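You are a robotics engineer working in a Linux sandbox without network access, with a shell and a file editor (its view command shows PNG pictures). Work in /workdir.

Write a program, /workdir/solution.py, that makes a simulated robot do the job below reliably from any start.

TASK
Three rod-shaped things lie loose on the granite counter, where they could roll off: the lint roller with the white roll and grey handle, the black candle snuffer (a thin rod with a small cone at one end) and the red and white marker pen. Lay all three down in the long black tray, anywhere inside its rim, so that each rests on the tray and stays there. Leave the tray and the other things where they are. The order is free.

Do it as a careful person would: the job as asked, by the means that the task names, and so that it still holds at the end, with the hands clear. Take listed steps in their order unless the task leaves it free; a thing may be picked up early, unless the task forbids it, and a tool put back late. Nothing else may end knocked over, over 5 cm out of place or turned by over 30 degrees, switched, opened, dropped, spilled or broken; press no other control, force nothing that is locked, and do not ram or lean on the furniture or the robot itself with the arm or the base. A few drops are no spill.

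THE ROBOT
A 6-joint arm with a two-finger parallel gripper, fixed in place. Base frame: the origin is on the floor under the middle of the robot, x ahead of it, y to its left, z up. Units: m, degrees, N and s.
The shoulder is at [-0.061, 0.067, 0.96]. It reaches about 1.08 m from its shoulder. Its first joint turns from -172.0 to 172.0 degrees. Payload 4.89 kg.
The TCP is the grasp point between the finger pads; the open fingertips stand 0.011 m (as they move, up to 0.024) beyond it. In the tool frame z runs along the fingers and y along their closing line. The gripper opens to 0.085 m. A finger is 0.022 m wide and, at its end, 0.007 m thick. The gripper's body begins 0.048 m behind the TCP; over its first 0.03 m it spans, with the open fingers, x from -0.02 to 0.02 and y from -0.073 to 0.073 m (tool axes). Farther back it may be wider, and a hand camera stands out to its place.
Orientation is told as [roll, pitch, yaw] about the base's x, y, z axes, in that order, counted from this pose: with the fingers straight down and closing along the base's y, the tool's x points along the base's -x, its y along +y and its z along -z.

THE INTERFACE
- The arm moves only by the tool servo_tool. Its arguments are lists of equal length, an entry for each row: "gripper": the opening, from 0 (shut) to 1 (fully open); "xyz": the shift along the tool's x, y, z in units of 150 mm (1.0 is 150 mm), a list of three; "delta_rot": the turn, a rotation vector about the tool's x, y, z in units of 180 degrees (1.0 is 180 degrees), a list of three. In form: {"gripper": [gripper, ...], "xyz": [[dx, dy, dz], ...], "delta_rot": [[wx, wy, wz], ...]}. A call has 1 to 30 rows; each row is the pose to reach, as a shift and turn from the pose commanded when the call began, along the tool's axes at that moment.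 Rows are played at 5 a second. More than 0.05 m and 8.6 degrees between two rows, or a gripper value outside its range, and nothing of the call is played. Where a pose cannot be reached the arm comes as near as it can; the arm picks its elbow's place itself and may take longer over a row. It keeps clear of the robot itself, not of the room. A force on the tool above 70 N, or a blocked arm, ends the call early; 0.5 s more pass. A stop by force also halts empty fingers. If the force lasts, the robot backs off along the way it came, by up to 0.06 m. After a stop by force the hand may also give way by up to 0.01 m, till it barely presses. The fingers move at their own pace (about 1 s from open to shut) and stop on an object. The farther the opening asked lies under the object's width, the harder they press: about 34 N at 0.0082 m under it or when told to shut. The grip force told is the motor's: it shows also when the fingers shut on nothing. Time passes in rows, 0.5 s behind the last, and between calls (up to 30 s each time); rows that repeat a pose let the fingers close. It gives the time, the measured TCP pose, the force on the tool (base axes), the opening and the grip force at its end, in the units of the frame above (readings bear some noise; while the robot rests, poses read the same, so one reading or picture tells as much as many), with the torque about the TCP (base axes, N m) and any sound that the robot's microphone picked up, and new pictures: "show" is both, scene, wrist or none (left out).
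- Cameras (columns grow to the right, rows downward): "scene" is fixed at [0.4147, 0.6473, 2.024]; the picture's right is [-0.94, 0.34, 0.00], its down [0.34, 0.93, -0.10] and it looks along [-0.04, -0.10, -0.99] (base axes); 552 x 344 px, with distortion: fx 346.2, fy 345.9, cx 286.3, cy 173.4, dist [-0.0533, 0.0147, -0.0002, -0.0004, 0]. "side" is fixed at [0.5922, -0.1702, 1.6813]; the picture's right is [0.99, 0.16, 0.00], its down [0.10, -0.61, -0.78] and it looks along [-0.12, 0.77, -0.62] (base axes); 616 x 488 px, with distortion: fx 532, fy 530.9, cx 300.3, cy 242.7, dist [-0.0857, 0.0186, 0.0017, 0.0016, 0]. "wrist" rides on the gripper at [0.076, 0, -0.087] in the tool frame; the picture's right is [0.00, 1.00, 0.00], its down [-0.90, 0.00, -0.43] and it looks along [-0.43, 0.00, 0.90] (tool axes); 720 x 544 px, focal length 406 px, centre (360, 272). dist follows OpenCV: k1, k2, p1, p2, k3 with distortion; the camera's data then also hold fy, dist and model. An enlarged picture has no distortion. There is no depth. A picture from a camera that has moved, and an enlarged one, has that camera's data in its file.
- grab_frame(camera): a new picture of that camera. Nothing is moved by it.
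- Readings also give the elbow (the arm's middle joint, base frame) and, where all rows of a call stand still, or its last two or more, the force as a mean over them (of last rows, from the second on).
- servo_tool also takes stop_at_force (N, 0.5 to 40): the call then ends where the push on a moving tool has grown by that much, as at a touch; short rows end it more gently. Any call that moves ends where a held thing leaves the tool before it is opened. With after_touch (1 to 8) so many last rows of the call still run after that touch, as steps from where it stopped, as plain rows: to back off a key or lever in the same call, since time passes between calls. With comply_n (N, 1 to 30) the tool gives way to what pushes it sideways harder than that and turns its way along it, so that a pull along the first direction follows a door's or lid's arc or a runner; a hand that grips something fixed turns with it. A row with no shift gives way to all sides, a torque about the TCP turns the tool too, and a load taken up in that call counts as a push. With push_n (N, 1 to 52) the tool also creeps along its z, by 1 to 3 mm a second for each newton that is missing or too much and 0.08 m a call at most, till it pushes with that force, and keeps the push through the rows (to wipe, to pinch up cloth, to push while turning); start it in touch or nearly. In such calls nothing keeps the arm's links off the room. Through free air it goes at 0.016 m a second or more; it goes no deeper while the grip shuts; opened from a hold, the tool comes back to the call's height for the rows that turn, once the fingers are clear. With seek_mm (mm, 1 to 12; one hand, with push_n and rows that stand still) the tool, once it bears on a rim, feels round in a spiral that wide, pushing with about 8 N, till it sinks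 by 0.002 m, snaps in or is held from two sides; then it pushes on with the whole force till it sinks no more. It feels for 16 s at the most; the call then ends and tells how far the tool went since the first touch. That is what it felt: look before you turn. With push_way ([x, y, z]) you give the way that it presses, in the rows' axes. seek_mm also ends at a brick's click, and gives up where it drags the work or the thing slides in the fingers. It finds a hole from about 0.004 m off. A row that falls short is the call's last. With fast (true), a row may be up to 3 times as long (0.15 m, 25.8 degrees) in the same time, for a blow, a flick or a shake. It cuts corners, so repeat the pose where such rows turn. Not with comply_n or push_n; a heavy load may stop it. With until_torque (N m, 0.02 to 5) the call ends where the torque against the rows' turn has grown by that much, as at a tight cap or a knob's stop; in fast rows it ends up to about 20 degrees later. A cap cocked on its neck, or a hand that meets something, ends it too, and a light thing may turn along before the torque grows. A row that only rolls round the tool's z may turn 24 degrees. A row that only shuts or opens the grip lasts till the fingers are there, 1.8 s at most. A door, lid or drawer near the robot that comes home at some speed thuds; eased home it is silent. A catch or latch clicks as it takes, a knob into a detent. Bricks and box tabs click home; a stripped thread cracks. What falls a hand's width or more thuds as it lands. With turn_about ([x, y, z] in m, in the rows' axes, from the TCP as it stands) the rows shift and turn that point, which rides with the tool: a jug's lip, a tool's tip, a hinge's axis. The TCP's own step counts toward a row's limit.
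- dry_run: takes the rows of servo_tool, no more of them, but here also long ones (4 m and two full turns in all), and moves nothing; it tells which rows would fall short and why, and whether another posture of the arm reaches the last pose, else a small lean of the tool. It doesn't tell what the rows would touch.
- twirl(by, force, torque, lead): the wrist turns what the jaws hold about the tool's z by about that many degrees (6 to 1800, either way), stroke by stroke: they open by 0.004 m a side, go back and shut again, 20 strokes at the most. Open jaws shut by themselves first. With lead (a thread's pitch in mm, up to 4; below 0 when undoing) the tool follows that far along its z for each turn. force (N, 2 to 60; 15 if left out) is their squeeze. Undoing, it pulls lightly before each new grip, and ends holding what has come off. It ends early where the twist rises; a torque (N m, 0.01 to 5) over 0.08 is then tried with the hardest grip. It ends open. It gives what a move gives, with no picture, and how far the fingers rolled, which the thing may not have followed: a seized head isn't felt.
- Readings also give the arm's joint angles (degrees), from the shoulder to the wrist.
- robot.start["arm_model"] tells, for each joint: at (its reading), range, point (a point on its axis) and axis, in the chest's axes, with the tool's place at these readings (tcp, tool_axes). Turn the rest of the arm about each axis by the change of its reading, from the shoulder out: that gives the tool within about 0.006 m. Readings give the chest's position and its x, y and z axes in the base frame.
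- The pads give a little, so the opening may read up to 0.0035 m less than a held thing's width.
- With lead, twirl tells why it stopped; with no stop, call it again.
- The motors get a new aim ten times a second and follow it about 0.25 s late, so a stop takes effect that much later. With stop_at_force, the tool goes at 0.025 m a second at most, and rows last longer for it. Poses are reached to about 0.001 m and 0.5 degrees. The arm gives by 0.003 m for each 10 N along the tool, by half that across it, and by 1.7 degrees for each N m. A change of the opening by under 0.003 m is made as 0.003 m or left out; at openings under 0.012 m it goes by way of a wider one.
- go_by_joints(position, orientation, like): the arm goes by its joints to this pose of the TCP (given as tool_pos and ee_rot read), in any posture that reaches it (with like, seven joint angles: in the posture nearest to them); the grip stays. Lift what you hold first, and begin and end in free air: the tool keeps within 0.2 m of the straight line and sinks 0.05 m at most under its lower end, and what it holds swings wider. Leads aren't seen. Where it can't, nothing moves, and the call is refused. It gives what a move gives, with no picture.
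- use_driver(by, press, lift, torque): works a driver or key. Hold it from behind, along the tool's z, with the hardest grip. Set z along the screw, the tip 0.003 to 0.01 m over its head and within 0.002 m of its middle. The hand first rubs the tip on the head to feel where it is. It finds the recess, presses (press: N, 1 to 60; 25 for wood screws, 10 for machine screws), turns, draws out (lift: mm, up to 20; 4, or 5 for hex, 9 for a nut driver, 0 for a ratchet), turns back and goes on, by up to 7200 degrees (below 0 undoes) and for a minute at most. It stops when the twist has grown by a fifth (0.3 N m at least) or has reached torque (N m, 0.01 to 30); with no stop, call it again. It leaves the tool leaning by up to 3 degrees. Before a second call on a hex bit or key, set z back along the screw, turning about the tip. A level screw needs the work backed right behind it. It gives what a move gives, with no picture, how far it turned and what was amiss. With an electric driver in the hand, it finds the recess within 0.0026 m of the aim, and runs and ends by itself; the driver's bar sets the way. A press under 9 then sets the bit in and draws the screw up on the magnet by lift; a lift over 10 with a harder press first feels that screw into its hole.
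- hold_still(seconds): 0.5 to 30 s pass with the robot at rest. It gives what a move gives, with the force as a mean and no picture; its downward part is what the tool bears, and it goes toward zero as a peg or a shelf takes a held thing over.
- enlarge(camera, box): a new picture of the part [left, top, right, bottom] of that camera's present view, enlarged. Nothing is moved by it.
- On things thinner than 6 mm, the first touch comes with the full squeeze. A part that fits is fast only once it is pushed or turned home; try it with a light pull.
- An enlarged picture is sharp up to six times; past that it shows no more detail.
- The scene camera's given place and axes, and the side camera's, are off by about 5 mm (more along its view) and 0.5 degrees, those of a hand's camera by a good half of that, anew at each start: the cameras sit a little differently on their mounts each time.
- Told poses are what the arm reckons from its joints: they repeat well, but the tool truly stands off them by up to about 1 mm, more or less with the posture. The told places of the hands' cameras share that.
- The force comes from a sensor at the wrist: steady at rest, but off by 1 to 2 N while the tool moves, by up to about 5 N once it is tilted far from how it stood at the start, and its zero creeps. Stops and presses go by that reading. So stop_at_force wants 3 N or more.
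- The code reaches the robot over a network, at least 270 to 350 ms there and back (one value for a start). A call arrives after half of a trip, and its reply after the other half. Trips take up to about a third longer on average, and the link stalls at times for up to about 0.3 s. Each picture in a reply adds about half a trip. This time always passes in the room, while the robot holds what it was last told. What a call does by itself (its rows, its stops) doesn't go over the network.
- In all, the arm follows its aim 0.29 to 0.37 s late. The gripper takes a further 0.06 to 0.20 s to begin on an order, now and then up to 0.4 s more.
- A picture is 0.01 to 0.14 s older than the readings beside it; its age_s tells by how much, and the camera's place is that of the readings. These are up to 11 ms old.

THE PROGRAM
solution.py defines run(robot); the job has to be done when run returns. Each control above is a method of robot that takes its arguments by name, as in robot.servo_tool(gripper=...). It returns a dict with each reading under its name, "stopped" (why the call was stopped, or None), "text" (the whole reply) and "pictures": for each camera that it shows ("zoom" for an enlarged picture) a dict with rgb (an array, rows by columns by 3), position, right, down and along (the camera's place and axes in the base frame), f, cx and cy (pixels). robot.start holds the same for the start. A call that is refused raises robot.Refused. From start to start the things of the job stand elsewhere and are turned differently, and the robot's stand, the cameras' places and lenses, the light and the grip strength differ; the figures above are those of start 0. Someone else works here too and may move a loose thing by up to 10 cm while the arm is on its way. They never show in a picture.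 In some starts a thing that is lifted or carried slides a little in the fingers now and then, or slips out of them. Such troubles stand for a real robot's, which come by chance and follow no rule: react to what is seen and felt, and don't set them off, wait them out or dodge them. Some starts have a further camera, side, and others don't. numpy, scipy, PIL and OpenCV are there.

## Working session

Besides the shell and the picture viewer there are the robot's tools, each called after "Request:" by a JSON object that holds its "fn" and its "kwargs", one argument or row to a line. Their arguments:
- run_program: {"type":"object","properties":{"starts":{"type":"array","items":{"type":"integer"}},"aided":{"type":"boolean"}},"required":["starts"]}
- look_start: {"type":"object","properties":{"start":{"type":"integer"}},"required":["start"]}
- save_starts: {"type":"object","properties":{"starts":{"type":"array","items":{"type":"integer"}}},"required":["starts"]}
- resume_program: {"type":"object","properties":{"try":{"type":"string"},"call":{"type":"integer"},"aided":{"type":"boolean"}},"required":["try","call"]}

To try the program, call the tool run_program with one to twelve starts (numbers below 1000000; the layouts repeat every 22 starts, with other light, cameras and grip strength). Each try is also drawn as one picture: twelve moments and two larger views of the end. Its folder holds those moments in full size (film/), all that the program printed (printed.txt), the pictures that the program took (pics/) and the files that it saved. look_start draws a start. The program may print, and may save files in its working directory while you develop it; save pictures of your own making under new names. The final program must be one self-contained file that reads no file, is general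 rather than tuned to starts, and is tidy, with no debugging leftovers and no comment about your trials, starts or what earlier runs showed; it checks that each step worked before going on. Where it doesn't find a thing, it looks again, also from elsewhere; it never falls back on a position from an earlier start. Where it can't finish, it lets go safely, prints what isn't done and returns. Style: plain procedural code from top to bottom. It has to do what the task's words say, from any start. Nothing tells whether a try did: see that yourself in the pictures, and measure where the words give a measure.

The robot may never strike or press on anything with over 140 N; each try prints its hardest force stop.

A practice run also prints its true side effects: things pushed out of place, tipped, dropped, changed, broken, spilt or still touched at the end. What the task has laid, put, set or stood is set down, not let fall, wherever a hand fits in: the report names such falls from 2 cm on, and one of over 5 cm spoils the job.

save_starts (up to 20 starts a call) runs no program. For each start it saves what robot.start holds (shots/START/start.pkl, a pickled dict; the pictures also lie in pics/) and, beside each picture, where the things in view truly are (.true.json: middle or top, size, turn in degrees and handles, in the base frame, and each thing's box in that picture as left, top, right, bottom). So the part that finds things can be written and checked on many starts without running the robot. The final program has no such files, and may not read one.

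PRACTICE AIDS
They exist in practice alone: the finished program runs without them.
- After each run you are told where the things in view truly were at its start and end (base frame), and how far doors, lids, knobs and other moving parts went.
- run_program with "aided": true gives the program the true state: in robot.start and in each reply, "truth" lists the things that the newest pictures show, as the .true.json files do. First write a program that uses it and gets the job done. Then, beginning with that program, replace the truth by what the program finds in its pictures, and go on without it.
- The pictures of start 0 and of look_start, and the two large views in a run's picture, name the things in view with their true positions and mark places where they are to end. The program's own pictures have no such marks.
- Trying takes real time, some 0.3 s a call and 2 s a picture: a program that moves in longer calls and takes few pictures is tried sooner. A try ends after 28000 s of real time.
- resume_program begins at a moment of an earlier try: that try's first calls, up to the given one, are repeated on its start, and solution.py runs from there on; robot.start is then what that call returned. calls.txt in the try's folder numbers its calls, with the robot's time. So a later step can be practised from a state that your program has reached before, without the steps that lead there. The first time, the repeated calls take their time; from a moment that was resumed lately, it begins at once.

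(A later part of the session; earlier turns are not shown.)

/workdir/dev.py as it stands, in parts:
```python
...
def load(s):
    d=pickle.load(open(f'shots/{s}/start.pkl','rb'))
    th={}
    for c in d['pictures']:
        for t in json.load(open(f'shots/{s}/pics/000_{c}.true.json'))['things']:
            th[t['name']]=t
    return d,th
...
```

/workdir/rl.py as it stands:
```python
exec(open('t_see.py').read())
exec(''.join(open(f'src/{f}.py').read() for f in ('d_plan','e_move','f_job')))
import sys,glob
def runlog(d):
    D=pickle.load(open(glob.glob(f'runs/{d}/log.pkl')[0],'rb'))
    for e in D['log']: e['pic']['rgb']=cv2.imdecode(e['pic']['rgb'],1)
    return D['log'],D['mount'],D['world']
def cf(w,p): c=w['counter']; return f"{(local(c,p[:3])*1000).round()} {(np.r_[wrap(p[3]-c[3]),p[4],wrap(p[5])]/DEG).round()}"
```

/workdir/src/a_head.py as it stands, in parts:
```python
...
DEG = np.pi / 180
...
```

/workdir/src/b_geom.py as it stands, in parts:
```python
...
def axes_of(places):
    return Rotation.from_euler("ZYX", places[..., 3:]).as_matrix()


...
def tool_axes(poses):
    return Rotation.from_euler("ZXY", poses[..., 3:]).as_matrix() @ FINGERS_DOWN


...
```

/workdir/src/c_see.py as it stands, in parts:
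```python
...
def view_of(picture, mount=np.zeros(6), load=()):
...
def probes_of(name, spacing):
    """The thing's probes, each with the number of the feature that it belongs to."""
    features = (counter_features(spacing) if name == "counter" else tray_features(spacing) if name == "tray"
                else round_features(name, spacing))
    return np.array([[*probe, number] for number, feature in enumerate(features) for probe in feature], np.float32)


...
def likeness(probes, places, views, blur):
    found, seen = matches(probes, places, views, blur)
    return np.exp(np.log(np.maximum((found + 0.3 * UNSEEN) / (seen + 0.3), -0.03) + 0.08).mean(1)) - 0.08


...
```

```bash
cd /workdir && export OMP_NUM_THREADS=1 OPENBLAS_NUM_THREADS=1 && python summ.py 011; echo; cut -c1-300 runs/011_start19/trace.txt
```

```text
== runs/011_start14
      stopped: stopped in row 5: the held thing left the tool; the commande [-0.1, -0.3, -0.8] short by [ 0.0005 -0.0008  0.0001]
      stopped: stopped in row 9: the force on the tool changed by as much a [0.5, -0.8, -1.2] short by [ 0.0001 -0.0002 -0.0029]
   set down off by 0.0101   [218.4] unchanged lint roller 
   surveys 3 min scores {'cook': 0.46, 'peng': 0.4, 'tray': 0.65, 'mark': 0.67, 'cand': 0.63, 'lint': 0.66} margins 0.05 0.06
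== runs/011_start15
   surveys 2 min scores {'cook': 0.48, 'peng': 0.39, 'tray': 0.64, 'mark': 0.62, 'cand': 0.57, 'lint': 0.62} margins 0.01 0.07
== runs/011_start16
   set down off by 0.0064   [69.8] unchanged marker pen 
   surveys 2 min scores {'cook': 0.45, 'peng': 0.42, 'tray': 0.6, 'mark': 0.67, 'cand': 0.61, 'lint': 0.69} margins 0.04 0.07
== runs/011_start17
   surveys 2 min scores {'cook': 0.47, 'peng': 0.4, 'tray': 0.61, 'mark': 0.66, 'cand': 0.61, 'lint': 0.69} margins 0.01 0.07
== runs/011_start18
   surveys 2 min scores {'cook': 0.53, 'peng': 0.37, 'tray': 0.63, 'mark': 0.65, 'cand': 0.59, 'lint': 0.6} margins 0.07 0.06
== runs/011_start19
  [45.0] unchanged marker pen -> False pic 6 cook 0.20/0.20 peng 0.20/0.20 tray 0.32/0.32 mark 0.07/0.53 
      stopped: stopped in row 5: the held thing left the tool; the commande [-0.3, -1.0, -0.6] short by [ 0.0003 -0.0001 -0.0003]
      stopped: stopped in row 5: the held thing left the tool; the commande [-0.4, -0.8, -0.6] short by [-0.      0.0008  0.    ]
  [199.0] unchanged tray -> False pic 31 cook 0.20/0.20 peng 0.20/0.24 tray 0.17/0.35 
      stopped: stopped in row 4: the force on the tool changed by as much a [0.2, -0.5, -0.4] short by [-0.0003 -0.0004 -0.0254]
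      stopped: stopped in row 6: the force on the tool changed by as much a [0.4, -0.5, -0.2] short by [-0.0004 -0.0002 -0.0446]
   [209.1] set_down  -> False 
  [209.1] put_back  -> None 
   surveys 6 min scores {'cook': 0.42, 'peng': 0.37, 'tray': 0.59, 'mark': 0.59, 'cand': 0.56, 'lint': 0.58} margins 0.01 0.05
== runs/011_start20
  [85.7] unchanged candle snuffer -> False pic 11 cook 0.20/0.25 peng 0.20/0.20 tray 0.20/0.20 mark 0.20/0.20 cand 0.24/0.57 
   surveys 3 min scores {'cook': 0.5, 'peng': 0.41, 'tray': 0.62, 'mark': 0.66, 'cand': 0.6, 'lint': 0.68} margins 0.05 0.06
== runs/011_start21
      stopped: stopped in row 9: the force on the tool changed by as much a [-0.7, 0.5, -0.8] short by [-0.0001 -0.0002 -0.0035]
   set down off by 0.0112   [155.1] unchanged lint roller 
   surveys 2 min scores {'cook': 0.47, 'peng': 0.41, 'tray': 0.64, 'mark': 0.73, 'cand': 0.65, 'lint': 0.74} margins 0.03 0.06
== runs/011_start25
   set down off by 0.0045   [147.4] unchanged lint roller 
   surveys 2 min scores {'cook': 0.52, 'peng': 0.37, 'tray': 0.61, 'mark': 0.55, 'cand': 0.54, 'lint': 0.52} margins 0.08 0.13
== runs/011_start31
  [45.5] unchanged marker pen -> False pic 6 cook 0.20/0.20 peng 0.20/0.20 tray 0.30/0.32 mark 0.12/0.38 
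      stopped: stopped in row 8: the held thing left the tool; the commande [0.4, 0.5, 0.3] short by [ 0.0811 -0.0929 -0.0009]
 [203.2] survey  -> pics 20-30 cook [-281.  122.    0.] [0. 0. 0.]; peng [261. 173.   0.] [0. 0. 0.]; tray [279.  74.   0.] [-0.  0.  0.]; mark [382.  58.  13.] [7. 0. 0.]; cand [-104.   11.    8.] [-25.  -1. 100.]; lint [-52. 135.  25.] [92.  0.  0.] scores cook 0.44 peng 0.41 tray 0.63 mark 0.74 cand 0.69 cand 0.61 lint 0.66 
 [288.0] survey  -> pics 32-42 cook [-281.  122.    0.] [0. 0. 0.]; peng [261. 174.   0.] [0. 0. 0.]; tray [279.  75.   0.] [0. 0. 0.]; mark [382.  58.  13.] [7. 0. 0.]; cand [-105.   11.    2.] [-23.   2. 121.]; lint [-52. 134.  25.] [92.  0.  0.] scores cook 0.45 peng 0.40 tray 0.66 mark 0.76 cand 0.65 cand 0.72 lint 0.67 
 [369.5] survey  -> pics 44-54 cook [-281.  122.    0.] [0. 0. 0.]; peng [261. 173.   0.] [0. 0. 0.]; tray [278.  75.   0.] [0. 0. 0.]; mark [382.  58.  13.] [7. 0. 0.]; cand [-105.   11.    3.] [-23.   3. 121.]; lint [-52. 135.  25.] [92.  0.  0.] scores cook 0.45 peng 0.41 tray 0.66 mark 0.75 cand 0.68 cand 0.72 lint 0.65 
 [469.6] survey  -> pics 59-69 cook [-281.  122.    0.] [0. 0. 0.]; peng [261. 173.   0.] [0. 0. 0.]; tray [279.  75.   0.] [0. 0. 0.]; mark [382.  59.  13.] [7. 0. 0.]; cand [246.  62.  10.] [  3.   2. 113.]; lint [-52. 135.  25.] [92.  0.  0.] scores cook 0.44 peng 0.40 tray 0.65 mark 0.73 cand 0.62 cand 0.65 lint 0.67 
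 [531.1] survey  -> pics 69-79 cook [-281.  122.    0.] [0. 0. 0.]; peng [262. 173.   0.] [0. 0. 0.]; tray [278.  74.   0.] [0. 0. 0.]; mark [382.  58.  13.] [7. 0. 0.]; cand [246.  61.  12.] [  2.   1. 105.]; lint [-52. 134.  25.] [92.  0.  0.] scores cook 0.45 peng 0.41 tray 0.65 mark 0.74 cand 0.61 cand 0.64 lint 0.66 
 [592.6] survey  -> pics 79-89 cook [-281.  122.    0.] [0. 0. 0.]; peng [262. 173.   0.] [0. 0. 0.]; tray [279.  75.   0.] [0. 0. 0.]; mark [382.  58.  13.] [7. 0. 0.]; cand [247.  61.  10.] [  3.   2. 110.]; lint [-52. 135.  25.] [92.  0.  0.] scores cook 0.46 peng 0.40 tray 0.64 mark 0.73 cand 0.61 cand 0.66 lint 0.68 
   set down off by 0.0059   [722.2] unchanged lint roller 
 [769.1] survey  -> pics 104-113 cook [-280.  122.    0.] [0. 0. 0.]; peng [262. 173.   0.] [0. 0. 0.]; tray [279.  75.   0.] [0. 0. 0.]; mark [173.  92.  13.] [6. 0. 0.]; cand [344.  49.  13.] [  6.   0. 106.]; lint [278.  70.  29.] [6. 0. 0.] scores cook 0.45 peng 0.40 tray 0.67 mark 0.73 cand 0.56 cand 0.61 lint 0.66 
   surveys 9 min scores {'cook': 0.44, 'peng': 0.4, 'tray': 0.63, 'mark': 0.69, 'cand': 0.56, 'lint': 0.65} margins 0.06 0.10
== runs/011_start33
  [51.7] unchanged marker pen -> False pic 6 cook 0.20/0.20 peng 0.20/0.20 tray 0.27/0.28 mark 0.02/0.40 
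      stopped: stopped in row 5: the held thing left the tool; the commande [0.5, 0.7, -0.3] short by [-0.0001 -0.0002 -0.0001]
   surveys 4 min scores {'cook': 0.56, 'peng': 0.37, 'tray': 0.57, 'mark': 0.57, 'cand': 0.51, 'lint': 0.51} margins 0.03 0.09

 [19.7] survey  -> pics 0-5 cook [-275.  123.    0.] [0. 0. 0.]; peng [267. 174.   0.] [0. 0. 0.]; tray [285.  76.   0.] [0. 0. 0.]; mark [ 35. 142.   9.] [103.   0.   0.]; cand [-201.   64.   28.] [ -0. -13.   0.]; lint [-109.  173.   25.] [0. 0. 0.] scores cook 0.42 peng 0.39 tray 0.61 mark 0.65 c
 [19.7] next_plan  -> marker pen c=8.0 grip [-0.018   0.      0.     -0.1745  0.0182] gap 0.035 pose [ 0.609   0.6596  0.9609  1.0095  0.     -0.1745] slot [ 0.1052 -0.018 ] h 0.040 | gap 0.0853 F [-0.3, -0.2, 0.0] z 1.1936 cpu 2.4
  [36.9] unchanged marker pen -> True pic 5 cook 0.20/0.20 peng 0.20/0.20 tray 0.35/0.35 mark 0.57/0.57 cand 0.34/0.34 lint 0.50/0.50 | gap 0.0853 F [-0.4, -0.7, -0.3] z 1.0503 cpu 0.5
  [45.0] unchanged marker pen -> False pic 6 cook 0.20/0.20 peng 0.20/0.20 tray 0.32/0.32 mark 0.07/0.53 | gap 0.0353 F [-0.4, -0.2, -0.3] z 0.9602 cpu 0.4
 [51.8] take  -> False | gap 0.0853 F [0.5, -0.1, -0.9] z 1.0489 cpu 0.9
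 [70.0] survey  -> pics 7-12 cook [-275.  123.    0.] [0. 0. 0.]; peng [266. 174.   0.] [0. 0. 0.]; tray [285.  76.   0.] [0. 0. 0.]; mark [ 45. 206.   9.] [101.   0.   0.]; cand [-202.   64.   28.] [ -0. -13.   0.]; lint [-109.  173.   25.] [0. 0. 0.] scores cook 0.44 peng 0.39 tray 0.63 mark 0.65 
 [70.0] next_plan  -> marker pen c=10.3 grip [-0.036   0.      0.     -0.3491  0.0199] gap 0.026 pose [ 0.6489  0.6792  0.9617  0.9829  0.     -0.3491] slot [-0.1053  0.018 ] h 0.040 | gap 0.0853 F [0.0, -0.2, -0.2] z 1.1935 cpu 1.4
  [80.6] unchanged marker pen -> True pic 12 cook 0.20/0.20 peng 0.20/0.20 tray 0.34/0.34 mark 0.59/0.59 cand 0.20/0.25 lint 0.47/0.47 | gap 0.0853 F [-0.1, -0.8, -0.3] z 1.0453 cpu 0.4
  [88.4] unchanged marker pen -> True pic 13 cook 0.20/0.20 peng 0.20/0.21 tray 0.31/0.31 mark 0.56/0.56 cand 0.20/0.24 lint 0.32/0.32 | gap 0.0263 F [0.0, -0.5, 0.4] z 0.9615 cpu 0.5
  [91.1] unchanged marker pen -> True pic 14 cook 0.20/0.20 peng 0.20/0.21 tray 0.31/0.29 mark 0.53/0.54 cand 0.20/0.24 lint 0.33/0.33 | gap 0.0169 F [-0.1, -0.8, 0.1] z 0.9616 cpu 0.4
 [91.1] take  -> True | gap 0.0169 F [-0.1, -0.8, 0.1] z 0.9616 cpu 1.4
      stopped: stopped in row 5: the held thing left the tool; the commande [-0.3, -1.0, -0.6] short by [ 0.0003 -0.0001 -0.0003]
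 [100.3] lay  -> False | gap 0.0853 F [0.0, -0.8, -1.0] z 1.0863 cpu 0.0
 [118.4] survey  -> pics 15-20 cook [-275.  123.    0.] [0. 0. 0.]; peng [266. 174.   0.] [0. 0. 0.]; tray [285.  75.   0.] [-0.  0.  0.]; mark [ 46. 201.   9.] [103.   0.   0.]; cand [-201.   64.   28.] [ -1. -13.   0.]; lint [-109.  173.   25.] [1. 0. 0.] scores cook 0.47 peng 0.39 tray 0.61 mark 
 [118.4] next_plan  -> marker pen c=10.0 grip [-0.036   0.      0.     -0.3491  0.0199] gap 0.026 pose [ 0.6471  0.6751  0.9617  1.003   0.     -0.3491] slot [-0.1052  0.018 ] h 0.040 | gap 0.0853 F [0.0, -0.3, -0.3] z 1.1947 cpu 1.7
  [130.1] unchanged marker pen -> True pic 20 cook 0.20/0.20 peng 0.20/0.20 tray 0.32/0.32 mark 0.58/0.58 cand 0.20/0.24 lint 0.48/0.48 | gap 0.0853 F [-0.6, -0.7, -0.2] z 1.0467 cpu 0.5
  [138.1] unchanged marker pen -> True pic 21 cook 0.20/0.20 peng 0.20/0.21 tray 0.28/0.27 mark 0.56/0.56 cand 0.20/0.23 lint 0.33/0.33 | gap 0.0256 F [-0.3, -0.5, 0.3] z 0.9612 cpu 0.5
  [140.7] unchanged marker pen -> True pic 22 cook 0.20/0.20 peng 0.20/0.21 tray 0.28/0.28 mark 0.53/0.53 cand 0.20/0.23 lint 0.33/0.33 | gap 0.0169 F [0.0, -0.8, 0.1] z 0.9613 cpu 0.4
 [140.7] take  -> True | gap 0.0169 F [0.0, -0.8, 0.1] z 0.9613 cpu 1.4
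      stopped: stopped in row 5: the held thing left the tool; the commande [-0.4, -0.8, -0.6] short by [-0.      0.0008  0.    ]
 [149.8] lay  -> False | gap 0.0853 F [-0.3, 0.0, -0.7] z 1.0867 cpu 0.0
 [167.8] survey  -> pics 23-28 cook [-275.  123.    0.] [0. 0. 0.]; peng [266. 173.   0.] [0. 0. 0.]; tray [285.  76.   0.] [0. 0. 0.]; mark [ 47. 197.   9.] [100.   0.   0.]; cand [-201.   64.   28.] [ -1. -13.   0.]; lint [-109.  173.   25.] [0. 0. 0.] scores cook 0.43 peng 0.40 tray 0.62 mark 0.6
 [167.8] next_plan  -> marker pen c=9.8 grip [-0.036   0.      0.     -0.1745  0.0182] gap 0.026 pose [ 0.6455  0.6756  0.9609  0.959   0.     -0.1745] slot [-0.1053  0.018 ] h 0.040 | gap 0.0853 F [-0.8, 0.2, -0.2] z 1.1945 cpu 2.2
  [181.6] unchanged marker pen -> True pic 28 cook 0.20/0.20 peng 0.20/0.22 tray 0.33/0.34 mark 0.57/0.57 cand 0.20/0.24 lint 0.46/0.45 | gap 0.0853 F [0.2, -0.6, -0.1] z 1.05 cpu 0.5
  [189.6] unchanged marker pen -> True pic 29 cook 0.20/0.20 peng 0.20/0.21 tray 0.32/0.30 mark 0.57/0.57 cand 0.20/0.25 lint 0.32/0.31 | gap 0.0256 F [-0.3, -0.2, -0.1] z 0.961 cpu 0.5
  [192.2] unchanged marker pen -> True pic 30 cook 0.20/0.20 peng 0.20/0.21 tray 0.32/0.32 mark 0.53/0.53 cand 0.20/0.25 lint 0.32/0.32 | gap 0.0169 F [-0.6, -0.5, 0.0] z 0.9608 cpu 0.5
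 [192.2] take  -> True | gap 0.0169 F [-0.6, -0.5, 0.0] z 0.9608 cpu 1.4
  [199.0] unchanged tray -> False pic 31 cook 0.20/0.20 peng 0.20/0.24 tray 0.17/0.35 | gap 0.0169 F [0.2, 0.0, -0.7] z 1.0007 cpu 0.3
      stopped: stopped in row 4: the force on the tool changed by as much a [0.2, -0.5, -0.4] short by [-0.0003 -0.0004 -0.0254]
      stopped: stopped in row 6: the force on the tool changed by as much a [0.4, -0.5, -0.2] short by [-0.0004 -0.0002 -0.0446]
   [209.1] set_down  -> False | gap 0.0169 F [0.4, -0.5, -0.2] z 0.9935 cpu 0.0
  [209.1] put_back  -> None | gap 0.0169 F [0.4, -0.5, -0.2] z 0.9935 cpu 0.0
 [214.8] lay  -> False | gap 0.0853 F [-0.2, -0.1, -0.6] z 1.052 cpu 0.3
 [233.2] survey  -> pics 32-37 cook [-275.  123.    0.] [0. 0. 0.]; peng [266. 173.   0.] [0. 0. 0.]; tray [306.  37.   0.] [7. 0. 0.]; mark [ 48. 192.   9.] [100.   0.   0.]; cand [-202.   62.   28.] [  1. -13.   0.]; lint [-109.  173.   25.] [0. 0. 0.] scores cook 0.42 peng 0.40 tray 0.60 mark 0.6
 [233.2] next_plan  -> marker pen c=9.5 grip [-0.036   0.      0.1222 -0.1745  0.0201] gap 0.035 pose [ 0.644   0.6699  0.9626  0.9638  0.1222 -0.1745] slot [ 0.1052 -0.018 ] h 0.040 | gap 0.0853 F [-0.4, -0.3, -0.2] z 1.1944 cpu 2.5
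  [248.2] unchanged marker pen -> True pic 37 cook 0.20/0.20 peng 0.20/0.23 tray 0.26/0.27 mark 0.61/0.61 cand 0.32/0.32 lint 0.49/0.48 | gap 0.0853 F [0.6, -0.2, -0.2] z 1.0515 cpu 0.4
  [256.2] unchanged marker pen -> True pic 38 cook 0.20/0.20 peng 0.20/0.20 tray 0.20/0.24 mark 0.58/0.57 cand 0.20/0.22 lint 0.32/0.32 | gap 0.0353 F [0.5, 0.1, 0.2] z 0.9622 cpu 0.4
  [258.9] unchanged marker pen -> True pic 39 cook 0.20/0.20 peng 0.20/0.20 tray 0.20/0.23 mark 0.56/0.56 cand 0.20/0.23 lint 0.34/0.33 | gap 0.0169 F [0.1, -0.2, -0.1] z 0.9623 cpu 0.5
 [258.9] take  -> True | gap 0.0169 F [0.1, -0.2, -0.1] z 0.9623 cpu 1.4
  [271.1] unchanged tray -> True pic 40 cook 0.20/0.20 peng 0.20/0.21 tray 0.35/0.34 | gap 0.0166 F [-0.7, 0.1, -0.4] z 1.0029 cpu 0.3
      stopped: stopped in row 14: the force on the tool changed by as much  [-1.3, 0.3, 0.0] short by [-0.     -0.0006 -0.011 ]
  [278.0] set_down  -> True | gap 0.0166 F [-1.3, 0.3, 0.0] z 0.9656 cpu 0.0
  [284.2] unchanged marker pen -> True pic 41 cook 0.20/0.20 peng 0.20/0.20 tray 0.49/0.49 mark 0.59/0.59 cand 0.20/0.20 lint 0.20/0.20 | gap 0.0853 F [-0.4, 0.4, -0.3] z 1.0531 cpu 0.5
 [284.2] lay  -> True | gap 0.0853 F [-0.4, 0.4, -0.3] z 1.0531 cpu 0.9
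 [284.2] next_plan  -> candle snuffer c=4.5 grip [ 0.015   3.1416 -0.1222  0.      0.0059] gap 0.022 pose [ 0.4065  0.7774  0.9712  2.4015 -0.1222  0.    ] slot [0.0653 0.03  ] h 0.046 | gap 0.0853 F [-0.4, 0.4, -0.3] z 1.0531 cpu 0.7
  [292.1] unchanged candle snuffer -> True pic 42 cook 0.37/0.37 peng 0.20/0.20 tray 0.20/0.20 mark 0.20/0.20 cand 0.56/0.55 lint 0.44/0.44 | gap 0.0853 F [-0.5, 0.3, -0.6] z 1.0606 cpu 0.5
  [300.1] unchanged candle snuffer -> True pic 43 cook 0.20/0.24 peng 0.20/0.20 tray 0.20/0.20 mark 0.20/0.20 cand 0.50/0.50 lint 0.31/0.32 | gap 0.022 F [-0.5, -0.5, 0.6] z 0.9717 cpu 0.5
  [303.0] unchanged candle snuffer -> True pic 44 cook 0.20/0.25 peng 0.20/0.20 tray 0.20/0.20 mark 0.20/0.20 cand 0.42/0.41 lint 0.32/0.32 | gap 0.0043 F [-0.5, -0.5, 0.4] z 0.9717 cpu 0.5
 [303.0] take  -> True | gap 0.0043 F [-0.5, -0.5, 0.4] z 0.9717 cpu 1.6
  [311.9] unchanged tray -> True pic 45 cook 0.20/0.20 peng 0.23/0.24 tray 0.32/0.33 | gap 0.0043 F [0.0, -0.3, -0.8] z 1.0102 cpu 0.3
      stopped: stopped in row 11: the force on the tool changed by as much  [-0.8, -0.3, 0.1] short by [-0.0003  0.     -0.0122]
  [318.2] set_down  -> True | gap 0.0043 F [-0.8, -0.3, 0.1] z 0.9754 cpu 0.0
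  [324.8] unchanged candle snuffer -> True pic 46 cook 0.20/0.20 peng 0.25/0.24 tray 0.39/0.39 mark 0.57/0.57 cand 0.51/0.52 lint 0.20/0.21 | gap 0.0853 F [-0.3, -0.5, -0.4] z 1.0652 cpu 0.4
 [324.8] lay  -> True | gap 0.0853 F [-0.3, -0.5, -0.4] z 1.0652 cpu 0.7
 [324.8] next_plan  -> lint roller c=2.6 grip [ 0.03    3.1416 -0.3665  0.      0.0068] gap 0.070 pose [ 0.5605  0.7781  0.9658  2.3606 -0.3665  0.    ] slot [-0.0581  0.    ] h 0.041 | gap 0.0853 F [-0.3, -0.5, -0.4] z 1.0652 cpu 0.3
  [329.9] unchanged lint roller -> True pic 47 cook 0.33/0.33 peng 0.20/0.20 tray 0.20/0.23 mark 0.20/0.20 cand 0.20/0.20 lint 0.52/0.52 | gap 0.0853 F [-0.8, -0.9, 0.0] z 1.0503 cpu 0.4
  [337.2] unchanged lint roller -> True pic 48 cook 0.20/0.20 peng 0.20/0.20 tray 0.20/0.23 mark 0.20/0.20 cand 0.20/0.20 lint 0.36/0.35 | gap 0.0706 F [-0.6, -0.6, -0.4] z 0.9664 cpu 0.4
  [339.9] unchanged lint roller -> True pic 49 cook 0.20/0.20 peng 0.20/0.20 tray 0.20/0.23 mark 0.20/0.20 cand 0.20/0.20 lint 0.37/0.37 | gap 0.0511 F [-0.8, -1.1, -0.1] z 0.9666 cpu 0.4
 [339.9] take  -> True | gap 0.0511 F [-0.8, -1.1, -0.1] z 0.9666 cpu 1.2
  [355.1] unchanged tray -> True pic 50 cook 0.20/0.20 peng 0.21/0.25 tray 0.34/0.34 | gap 0.0511 F [-0.2, -0.2, -1.3] z 1.006 cpu 0.3
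      stopped: stopped in row 11: the force on the tool changed by as much  [0.3, 0.5, 0.4] short by [-0.0006  0.0002 -0.0127]
  [361.6] set_down  -> True | gap 0.0511 F [0.3, 0.5, 0.4] z 0.971 cpu 0.0
  [367.6] unchanged lint roller -> True pic 51 cook 0.20/0.20 peng 0.22/0.23 tray 0.39/0.44 mark 0.54/0.55 cand 0.48/0.53 lint 0.52/0.51 | gap 0.0853 F [-0.4, -0.2, -0.6] z 1.0614 cpu 0.3
 [367.6] lay  -> True | gap 0.0853 F [-0.4, -0.2, -0.6] z 1.0614 cpu 0.6
 [367.6] next_plan  -> None | gap 0.0853 F [-0.4, -0.2, -0.6] z 1.0614 cpu 0.0
 [387.9] survey  -> pics 52-57 cook [-275.  123.    0.] [0. 0. 0.]; peng [267. 173.   0.] [0. 0. 0.]; tray [305.  37.   0.] [7. 0. 0.]; mark [413.  31.  13.] [11.  0.  0.]; cand [368.  75.  32.] [  3. -13.   0.]; lint [248.  29.  29.] [-171.    0.    0.] scores cook 0.44 peng 0.37 tray 0.59 mark 0.5
 [387.9] next_plan  -> None | gap 0.0853 F [-0.4, 0.2, -0.2] z 1.194 cpu 0.0
```

View /workdir/runs/011_start19/film.png

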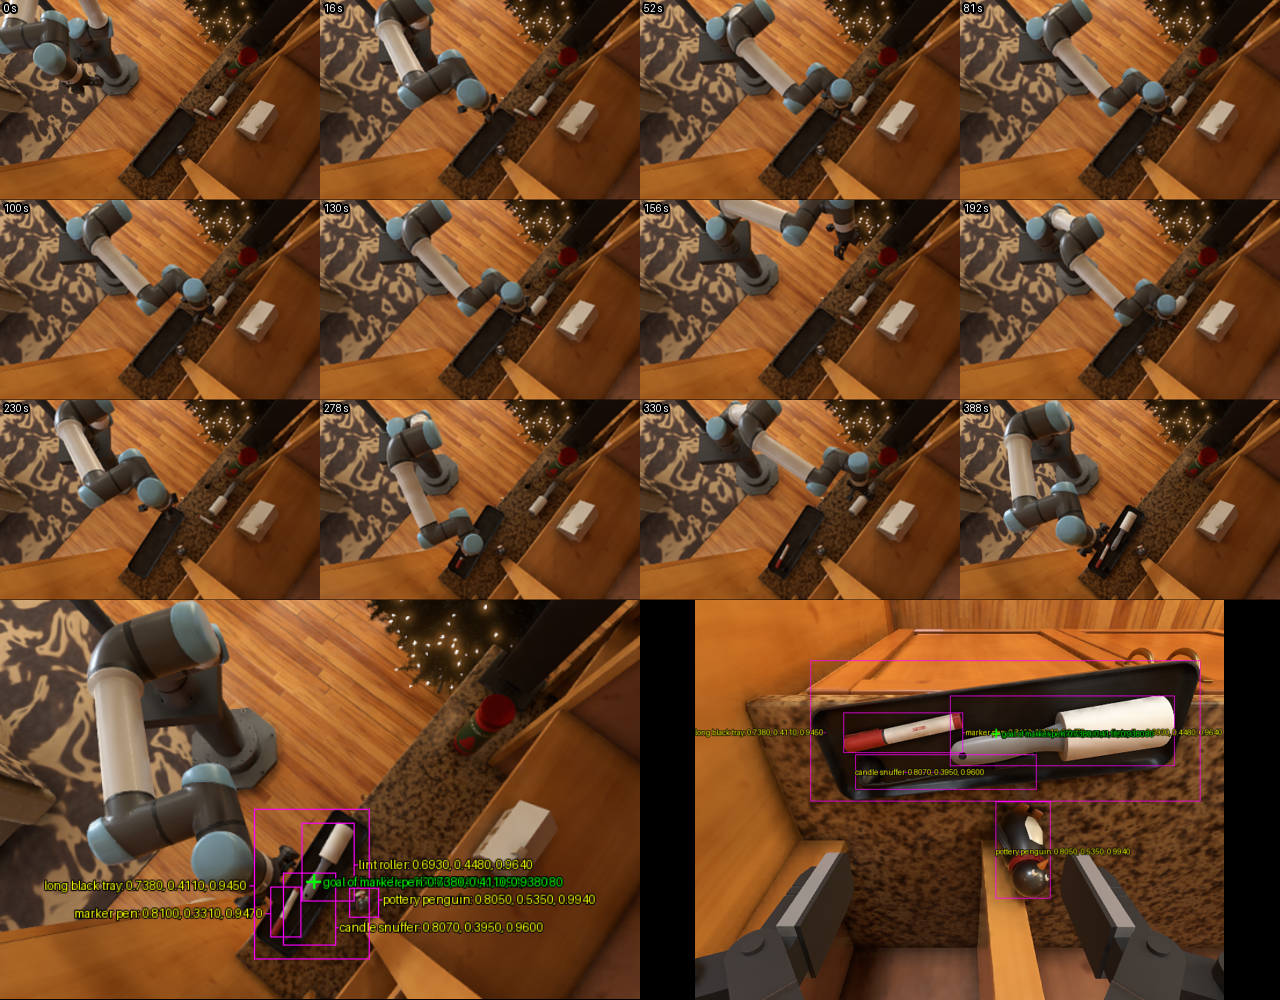

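```bash
cd /workdir && export OMP_NUM_THREADS=1 OPENBLAS_NUM_THREADS=1 && cat > w34.py <<'E'
exec(open('rl.py').read())
L,m,w=runlog('011_start19')
im=np.vstack([np.hstack([L[i]['pic']['rgb'] for i in r]) for r in ((30,31),(39,40))])
cv2.imwrite('v/w34.png',im[...,::-1])
for i in (30,31,39,40): print(i,L[i]['tag'],L[i]['pose'],L[i]['gap'])
E
python w34.py; sed -n 75,100p runs/011_start19/calls.txt | cut -c1-260; ls runs/011_start19/film
```

```text
30 unchanged marker pen [ 0.646  0.676  0.961  0.964 -0.009 -0.173] 0.0169
31 unchanged tray [ 0.658  0.565  1.001 -0.676 -0.003 -0.175] 0.0169
39 unchanged marker pen [ 0.645  0.67   0.962  0.964  0.126 -0.174] 0.0169
40 unchanged tray [ 0.776  0.355  1.003 -0.554 -0.12  -0.178] 0.0166
75 189.6 s servo_tool
76 189.9 s grab_frame
77 192.2 s servo_tool
78 192.4 s grab_frame
79 194.9 s servo_tool
80 199.0 s servo_tool
81 199.3 s grab_frame
82 201.4 s servo_tool
83 205.4 s servo_tool
84 207.0 s servo_tool
85 209.1 s servo_tool
86 210.7 s servo_tool
87 213.0 s servo_tool
88 214.8 s servo_tool
89 217.7 s servo_tool
90 218.0 s grab_frame
91 221.1 s servo_tool
92 221.3 s grab_frame
93 224.8 s servo_tool
94 225.0 s grab_frame
95 229.7 s servo_tool
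96 229.9 s grab_frame
97 233.2 s servo_tool
98 233.4 s grab_frame
99 248.2 s servo_tool
100 248.5 s grab_frame
00_0s.png
01_16s.png
02_52s.png
03_81s.png
04_100s.png
05_130s.png
06_156s.png
07_192s.png
08_230s.png
09_278s.png
10_330s.png
11_388s.png
```

View /workdir/v/w34.png

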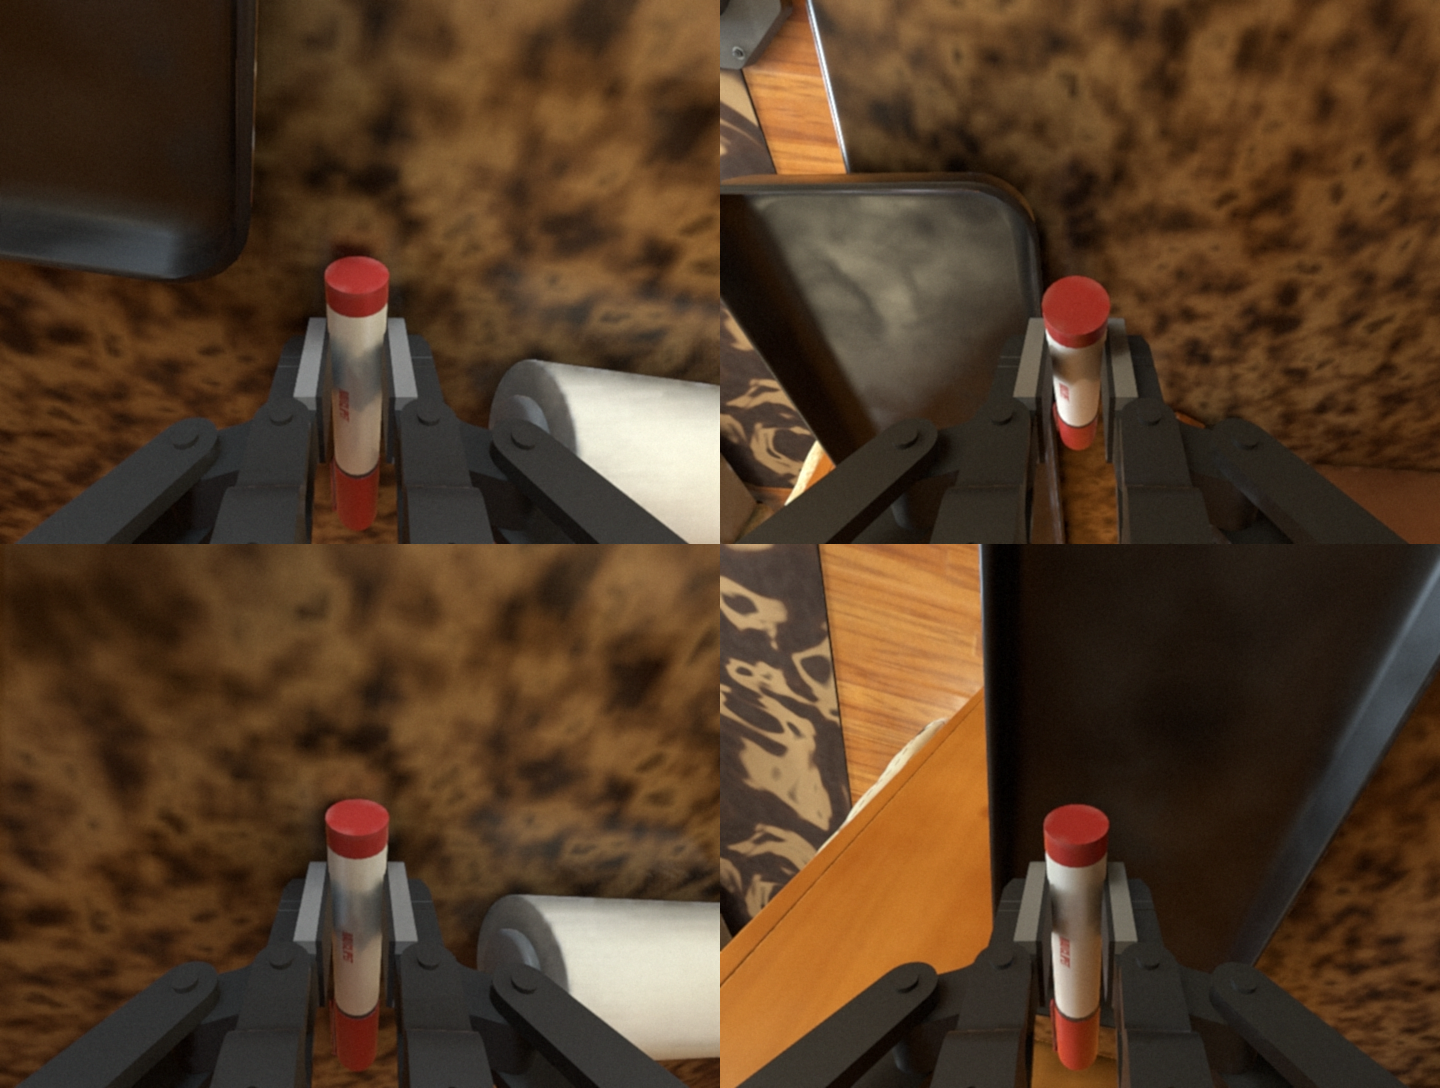

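```bash
cd /workdir && export OMP_NUM_THREADS=1 OPENBLAS_NUM_THREADS=1 && cat > w35.py <<'E'
exec(open('rl.py').read())
import os,time
pairs=[]
for d in sorted(glob.glob('runs/009*')+glob.glob('runs/01[01]*')):
    if not os.path.exists(d+'/log.pkl'): continue
    L,m,w=runlog(d[5:])
    for i,e in enumerate(L):
        if e['tag']=='unchanged tray':
            name=L[i-1]['tag'][10:]
            pairs.append(dict(run=d[5:],i=i,name=name,mount=m,a=L[i-1]['pic'],b=e['pic'],place=L[i-1]['world'][name]))
pickle.dump(pairs,open('v/pairs.pkl','wb'))
print(len(pairs))
def shifted(place,pose,slides):
    ax=tool_axes(pose)
    turn=Rotation.from_rotvec(slides[:,2:]*ax[:,1]).as_matrix()
    pivot=pose[:3]+ax[:,2]*0.012
    return np.c_[pivot+turn@(place[:3]-pivot)+slides[:,:2]@ax[:,[0,2]].T, Rotation.from_matrix(turn@axes_of(place)).as_euler('ZYX')]
def carried(place,a,b):
    turn=tool_axes(b)@tool_axes(a).T
    return np.r_[b[:3]+turn@(place[:3]-a[:3]),Rotation.from_matrix(turn@axes_of(place)).as_euler('ZYX')]
S=np.array(list(itertools.product(np.arange(-0.021,0.022,0.003),np.arange(-0.006,0.0161,0.002),np.arange(-36,37,2)*DEG)))
S1=np.array(list(itertools.product([0],[0],np.arange(-36,37,1)*DEG)))
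for p in pairs:
    out=[]
    for k in 'ab':
        v=[view_of(p[k],p['mount'])]
        pl=carried(p['place'],p['a']['pose'],p[k]['pose'])
        pr=probes_of(p['name'],0.008)
        s=likeness(pr,shifted(pl,p[k]['pose'],S),v,0.001); j=s.argmax()
        s1=likeness(pr,shifted(pl,p[k]['pose'],S1),v,0.001); j1=s1.argmax()
        out.append(f"{s1[36]:.2f} | {S1[j1,2]/DEG:4.0f} {s1[j1]:.2f} | {S[j,0]*1000:4.0f} {S[j,1]*1000:3.0f} {S[j,2]/DEG:4.0f} {s[j]:.2f}")
    print(p['run'].ljust(12),str(p['i']).ljust(3),p['name'][:4],'   ###   '.join(out),f"gap {p['a']['gap']} {p['b']['gap']}")
E
time python w35.py
```

```text
66
010_start1   8   mark 0.57 |    2 0.57 |   -0   0    2 0.57   ###   0.55 |    2 0.56 |   -0   0    2 0.56 gap 0.0164 0.0164
010_start1   13  cand 0.38 |    6 0.41 |   -3   6    6 0.46   ###   0.35 |    7 0.46 |   -9  -6   12 0.51 gap 0.0047 0.0047
010_start1   18  lint 0.30 |    3 0.33 |   -3   0   -2 0.35   ###   0.32 |    3 0.34 |   -0  -2    2 0.36 gap 0.0515 0.0515
010_start10  8   mark 0.51 |    0 0.51 |   -0   2    0 0.53   ###   0.53 |    0 0.53 |   -0   2    0 0.54 gap 0.0167 0.0164
010_start10  13  cand 0.34 |    0 0.34 |   21  14  -22 0.37   ###   0.36 |    1 0.38 |   21   8  -22 0.39 gap 0.0047 0.0047
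010_start10  18  lint 0.30 |    2 0.31 |   -0   0    2 0.31   ###   0.29 |    3 0.32 |   -3   4    2 0.33 gap 0.0515 0.0515
010_start11  8   mark 0.49 |    1 0.50 |    3  -2    0 0.51   ###   0.45 |    1 0.46 |   -0   2    0 0.47 gap 0.0168 0.0168
010_start11  13  cand 0.39 |    1 0.40 |   -3  16    8 0.47   ###   0.36 |    1 0.39 |   -3   4    6 0.43 gap 0.005 0.005
010_start11  18  lint 0.19 |   36 0.23 |   -6  -2   36 0.23   ###   0.24 |    1 0.27 |    6  -4    0 0.28 gap 0.0515 0.0515
010_start12  8   mark 0.60 |    1 0.63 |   -0   0    2 0.63   ###   0.54 |    3 0.56 |   -0   2    2 0.56 gap 0.0163 0.0163
010_start12  13  cand 0.30 |   14 0.37 |   -3  12    8 0.38   ###   0.27 |   29 0.29 |    6  10   -8 0.38 gap 0.0048 0.0044
010_start12  18  lint 0.30 |    2 0.31 |   -0   0    2 0.33   ###   0.26 |    3 0.29 |   -0   0    2 0.29 gap 0.0517 0.0517
010_start13  8   mark 0.54 |    3 0.58 |   -0  -2    4 0.59   ###   0.48 |    2 0.49 |   -0  -2    4 0.51 gap 0.0164 0.0164
010_start13  20  cand 0.30 |   19 0.40 |   -0   4   20 0.41   ###   0.29 |   20 0.40 |   -0  16   20 0.41 gap 0.0049 0.0049
010_start13  25  lint 0.32 |    2 0.33 |   -3   0   -2 0.34   ###   0.35 |    0 0.35 |   -3   0   -2 0.35 gap 0.0517 0.0517
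010_start2   8   mark 0.61 |    2 0.62 |   -0  -2    4 0.62   ###   0.57 |    2 0.58 |   -0   0    2 0.58 gap 0.0167 0.0163
010_start2   13  cand 0.38 |    7 0.42 |    3   2    6 0.46   ###   0.35 |    5 0.44 |   -9  -6   10 0.52 gap 0.0047 0.0047
010_start2   18  lint 0.33 |    1 0.33 |   -0   0    0 0.33   ###   0.29 |    1 0.31 |    6  -4    0 0.30 gap 0.0517 0.0517
010_start4   8   mark 0.54 |    2 0.57 |   -0   0    2 0.57   ###   0.48 |    3 0.50 |   -0   4    0 0.51 gap 0.0165 0.0165
010_start4   13  cand 0.30 |   20 0.41 |   -0   4   20 0.42   ###   0.37 |    9 0.40 |   -0  14    2 0.41 gap 0.0045 0.0045
010_start4   18  lint 0.38 |    0 0.38 |   -0  -2    0 0.39   ###   0.27 |    7 0.31 |    3   4    2 0.36 gap 0.0513 0.0513
010_start6   8   mark 0.56 |    1 0.57 |   -3   2    0 0.60   ###   0.56 |    1 0.56 |   -0  -2    2 0.57 gap 0.0164 0.0164
010_start6   13  cand 0.47 |    0 0.47 |    3  -4    2 0.48   ###   0.45 |    0 0.45 |  -12  -4   26 0.48 gap 0.0048 0.0048
010_start6   18  lint 0.28 |    1 0.29 |    9  -6    2 0.27   ###   0.33 |    2 0.35 |    3  -2    2 0.34 gap 0.0517 0.0517
010_start7   8   mark 0.49 |    1 0.49 |   -0   2   -2 0.52   ###   0.48 |    2 0.48 |   -0   2    0 0.48 gap 0.0168 0.0164
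010_start7   13  cand 0.34 |    3 0.36 |    6  16    4 0.41   ###   0.35 |    3 0.37 |   -0  12    4 0.43 gap 0.0048 0.0048
010_start7   18  lint 0.27 |   -1 0.28 |   -6   4   -2 0.30   ###   0.29 |    0 0.29 |   -6   4   -2 0.32 gap 0.0516 0.0512
010_start8   8   mark 0.58 |    2 0.59 |   -0   0    2 0.59   ###   0.56 |    1 0.56 |   -0   0    0 0.56 gap 0.0168 0.0164
010_start8   13  cand 0.41 |    7 0.42 |   -0  10    4 0.51   ###   0.39 |    7 0.42 |   -3  16   26 0.51 gap 0.0047 0.0047
010_start8   18  lint 0.29 |    1 0.31 |   -3  -2   -4 0.32   ###   0.30 |    2 0.32 |   -3   0   -2 0.34 gap 0.0515 0.0515
011_start14  8   mark 0.44 |    4 0.45 |   -3   4    2 0.45   ###   0.41 |    1 0.42 |   -3   4    0 0.42 gap 0.02 0.02
011_start14  21  cand 0.27 |   16 0.37 |   -0  16   18 0.39   ###   0.34 |    7 0.37 |   -0  16    6 0.38 gap 0.0043 0.0043
011_start14  26  lint 0.30 |    3 0.32 |    3  -2    2 0.32   ###   0.26 |   -8 0.30 |    3   4   -2 0.34 gap 0.0516 0.0513
011_start15  8   mark 0.53 |    2 0.54 |   -3   6   -4 0.56   ###   0.51 |    1 0.52 |   -0   2   -2 0.52 gap 0.0168 0.0168
011_start15  13  cand 0.36 |    1 0.37 |   -9  16   20 0.44   ###   0.35 |   35 0.44 |   -9  16   24 0.48 gap 0.0044 0.0044
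011_start15  18  lint 0.36 |    1 0.36 |   -0  -2    0 0.37   ###   0.36 |    0 0.36 |   -0   0    0 0.36 gap 0.0512 0.0512
011_start16  8   mark 0.44 |    1 0.47 |   -6   6   -2 0.54   ###   0.35 |    3 0.42 |   -9  10    0 0.47 gap 0.0167 0.0164
011_start16  13  cand 0.31 |   18 0.35 |   -3  16   12 0.39   ###   0.30 |   16 0.38 |   -3  16    6 0.40 gap 0.0049 0.0049
011_start16  18  lint 0.40 |    1 0.40 |   -3   0   -2 0.40   ###   0.35 |    2 0.37 |   -0  -2    0 0.38 gap 0.0517 0.0511
011_start17  8   mark 0.53 |    2 0.54 |   -0   0    2 0.54   ###   0.47 |    2 0.49 |   -0   0    2 0.49 gap 0.0163 0.0163
011_start17  13  cand 0.43 |   -1 0.43 |   -0  12    4 0.49   ###   0.42 |   20 0.45 |   -0  -2   28 0.53 gap 0.0048 0.0048
011_start17  18  lint 0.36 |    0 0.36 |   -0   0    0 0.36   ###   0.40 |    0 0.40 |   -0  -2   -2 0.41 gap 0.0515 0.0515
011_start18  8   mark 0.53 |    2 0.53 |   -3   2    0 0.56   ###   0.53 |    1 0.54 |   -0  -2    2 0.55 gap 0.0168 0.0168
011_start18  13  cand 0.37 |    3 0.39 |   -3   6    8 0.45   ###   0.33 |   27 0.44 |   -3   2    8 0.49 gap 0.0048 0.0048
011_start18  18  lint 0.34 |    1 0.36 |   -0   0    2 0.35   ###   0.31 |    1 0.33 |   -0  -2    0 0.35 gap 0.0507 0.0507
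011_start19  31  mark 0.46 |    3 0.47 |    3  -6    2 0.55   ###   0.20 |   19 0.43 |    3  -6   22 0.46 gap 0.0169 0.0169
011_start19  40  mark 0.50 |    0 0.50 |   -0  -4    2 0.57   ###   0.40 |   -1 0.40 |   -0  -6    4 0.48 gap 0.0169 0.0166
011_start19  45  cand 0.41 |    2 0.42 |   -3  16   10 0.50   ###   0.37 |    9 0.43 |   -3   8    8 0.50 gap 0.0043 0.0043
011_start19  50  lint 0.35 |    2 0.38 |   -0   0    2 0.38   ###   0.33 |    1 0.34 |   -0   0    0 0.33 gap 0.0511 0.0511
011_start20  8   mark 0.53 |    1 0.55 |   -0   0    2 0.54   ###   0.56 |    2 0.56 |   -0   0    2 0.56 gap 0.0168 0.0168
011_start20  20  cand 0.43 |    7 0.44 |   -0   8   10 0.49   ###   0.39 |    5 0.41 |    3   6   26 0.43 gap 0.0049 0.0049
011_start20  25  lint 0.30 |    1 0.32 |    6  -4    0 0.31   ###   0.30 |    2 0.33 |   12  -6    0 0.31 gap 0.0514 0.0514
011_start21  8   mark 0.61 |    4 0.62 |   -0   0    4 0.62   ###   0.56 |    3 0.58 |   -0   0    4 0.58 gap 0.0164 0.0164
011_start21  13  cand 0.43 |    0 0.43 |   -0   6    4 0.49   ###   0.42 |   24 0.45 |   -6  10   14 0.51 gap 0.0048 0.0044
011_start21  18  lint 0.33 |    2 0.33 |    6  -4    2 0.32   ###   0.25 |   -4 0.30 |    6   2   -2 0.35 gap 0.0516 0.0512
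011_start25  8   mark 0.47 |    0 0.47 |    3  -2    0 0.47   ###   0.47 |    1 0.47 |   -0  -2    2 0.47 gap 0.0168 0.0168
011_start25  13  cand 0.30 |    2 0.35 |    3  -6    6 0.36   ###   0.25 |    8 0.29 |   12   2   14 0.36 gap 0.0046 0.0049
011_start25  18  lint 0.15 |   35 0.24 |    6  -2   36 0.24   ###   0.27 |   -2 0.31 |   12  -4   -2 0.32 gap 0.0511 0.0511
011_start31  15  mark 0.58 |   -3 0.59 |   -0   0   -2 0.59   ###   0.53 |    2 0.54 |   -0   2    2 0.54 gap 0.0195 0.0191
011_start31  57  cand 0.32 |    9 0.34 |   -0  -4    6 0.36   ###   0.28 |   10 0.34 |   -0  -2   10 0.35 gap 0.0047 0.0047
011_start31  92  mark 0.51 |    0 0.51 |   -0   0    0 0.51   ###   0.50 |    0 0.50 |   -0   2   -2 0.50 gap 0.0164 0.0164
011_start31  97  cand 0.25 |  -11 0.34 |    6  16  -24 0.36   ###   0.25 |  -12 0.31 |   15  16  -36 0.33 gap 0.0047 0.0047
011_start31  102 lint 0.39 |    2 0.41 |   -3   2    0 0.41   ###   0.30 |    6 0.35 |   -0   6    0 0.38 gap 0.0515 0.0511
011_start33  15  mark 0.52 |    1 0.54 |   -0   0    2 0.53   ###   0.52 |    0 0.52 |   -0   0    0 0.52 gap 0.0167 0.0167
011_start33  28  cand 0.37 |    1 0.40 |   -3   2    8 0.45   ###   0.36 |   35 0.38 |   -6  16   18 0.43 gap 0.0047 0.0047
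011_start33  33  lint 0.19 |    1 0.20 |   -3  -6  -36 0.24   ###   0.25 |    0 0.25 |    6  -4    2 0.28 gap 0.0517 0.0517
real	0m31.615s
user	0m31.610s
sys	0m0.935s
```

```bash
cd /workdir && export OMP_NUM_THREADS=1 OPENBLAS_NUM_THREADS=1 && cat > w36.py <<'E'
import pickle,numpy as np,cv2,sys
P=pickle.load(open('v/pairs.pkl','rb'))
want=[a.split(':') for a in sys.argv[1:]]
cols=[]
for r,i in want:
    p=[p for p in P if p['run']==r and p['i']==int(i)][0]
    im=np.vstack([p[k]['rgb'][:,240:480] for k in 'ab']).copy()
    cv2.putText(im,f'{r[-7:]} {i}',(5,20),0,0.6,(0,255,0),2)
    cols.append(im)
cv2.imwrite('v/w36.png',np.hstack(cols)[...,::-1])
E
python w36.py 010_start4:18 011_start14:26 011_start21:18 011_start16:8 010_start12:13 011_start25:13 011_start15:13
```

```text
(no output)
```

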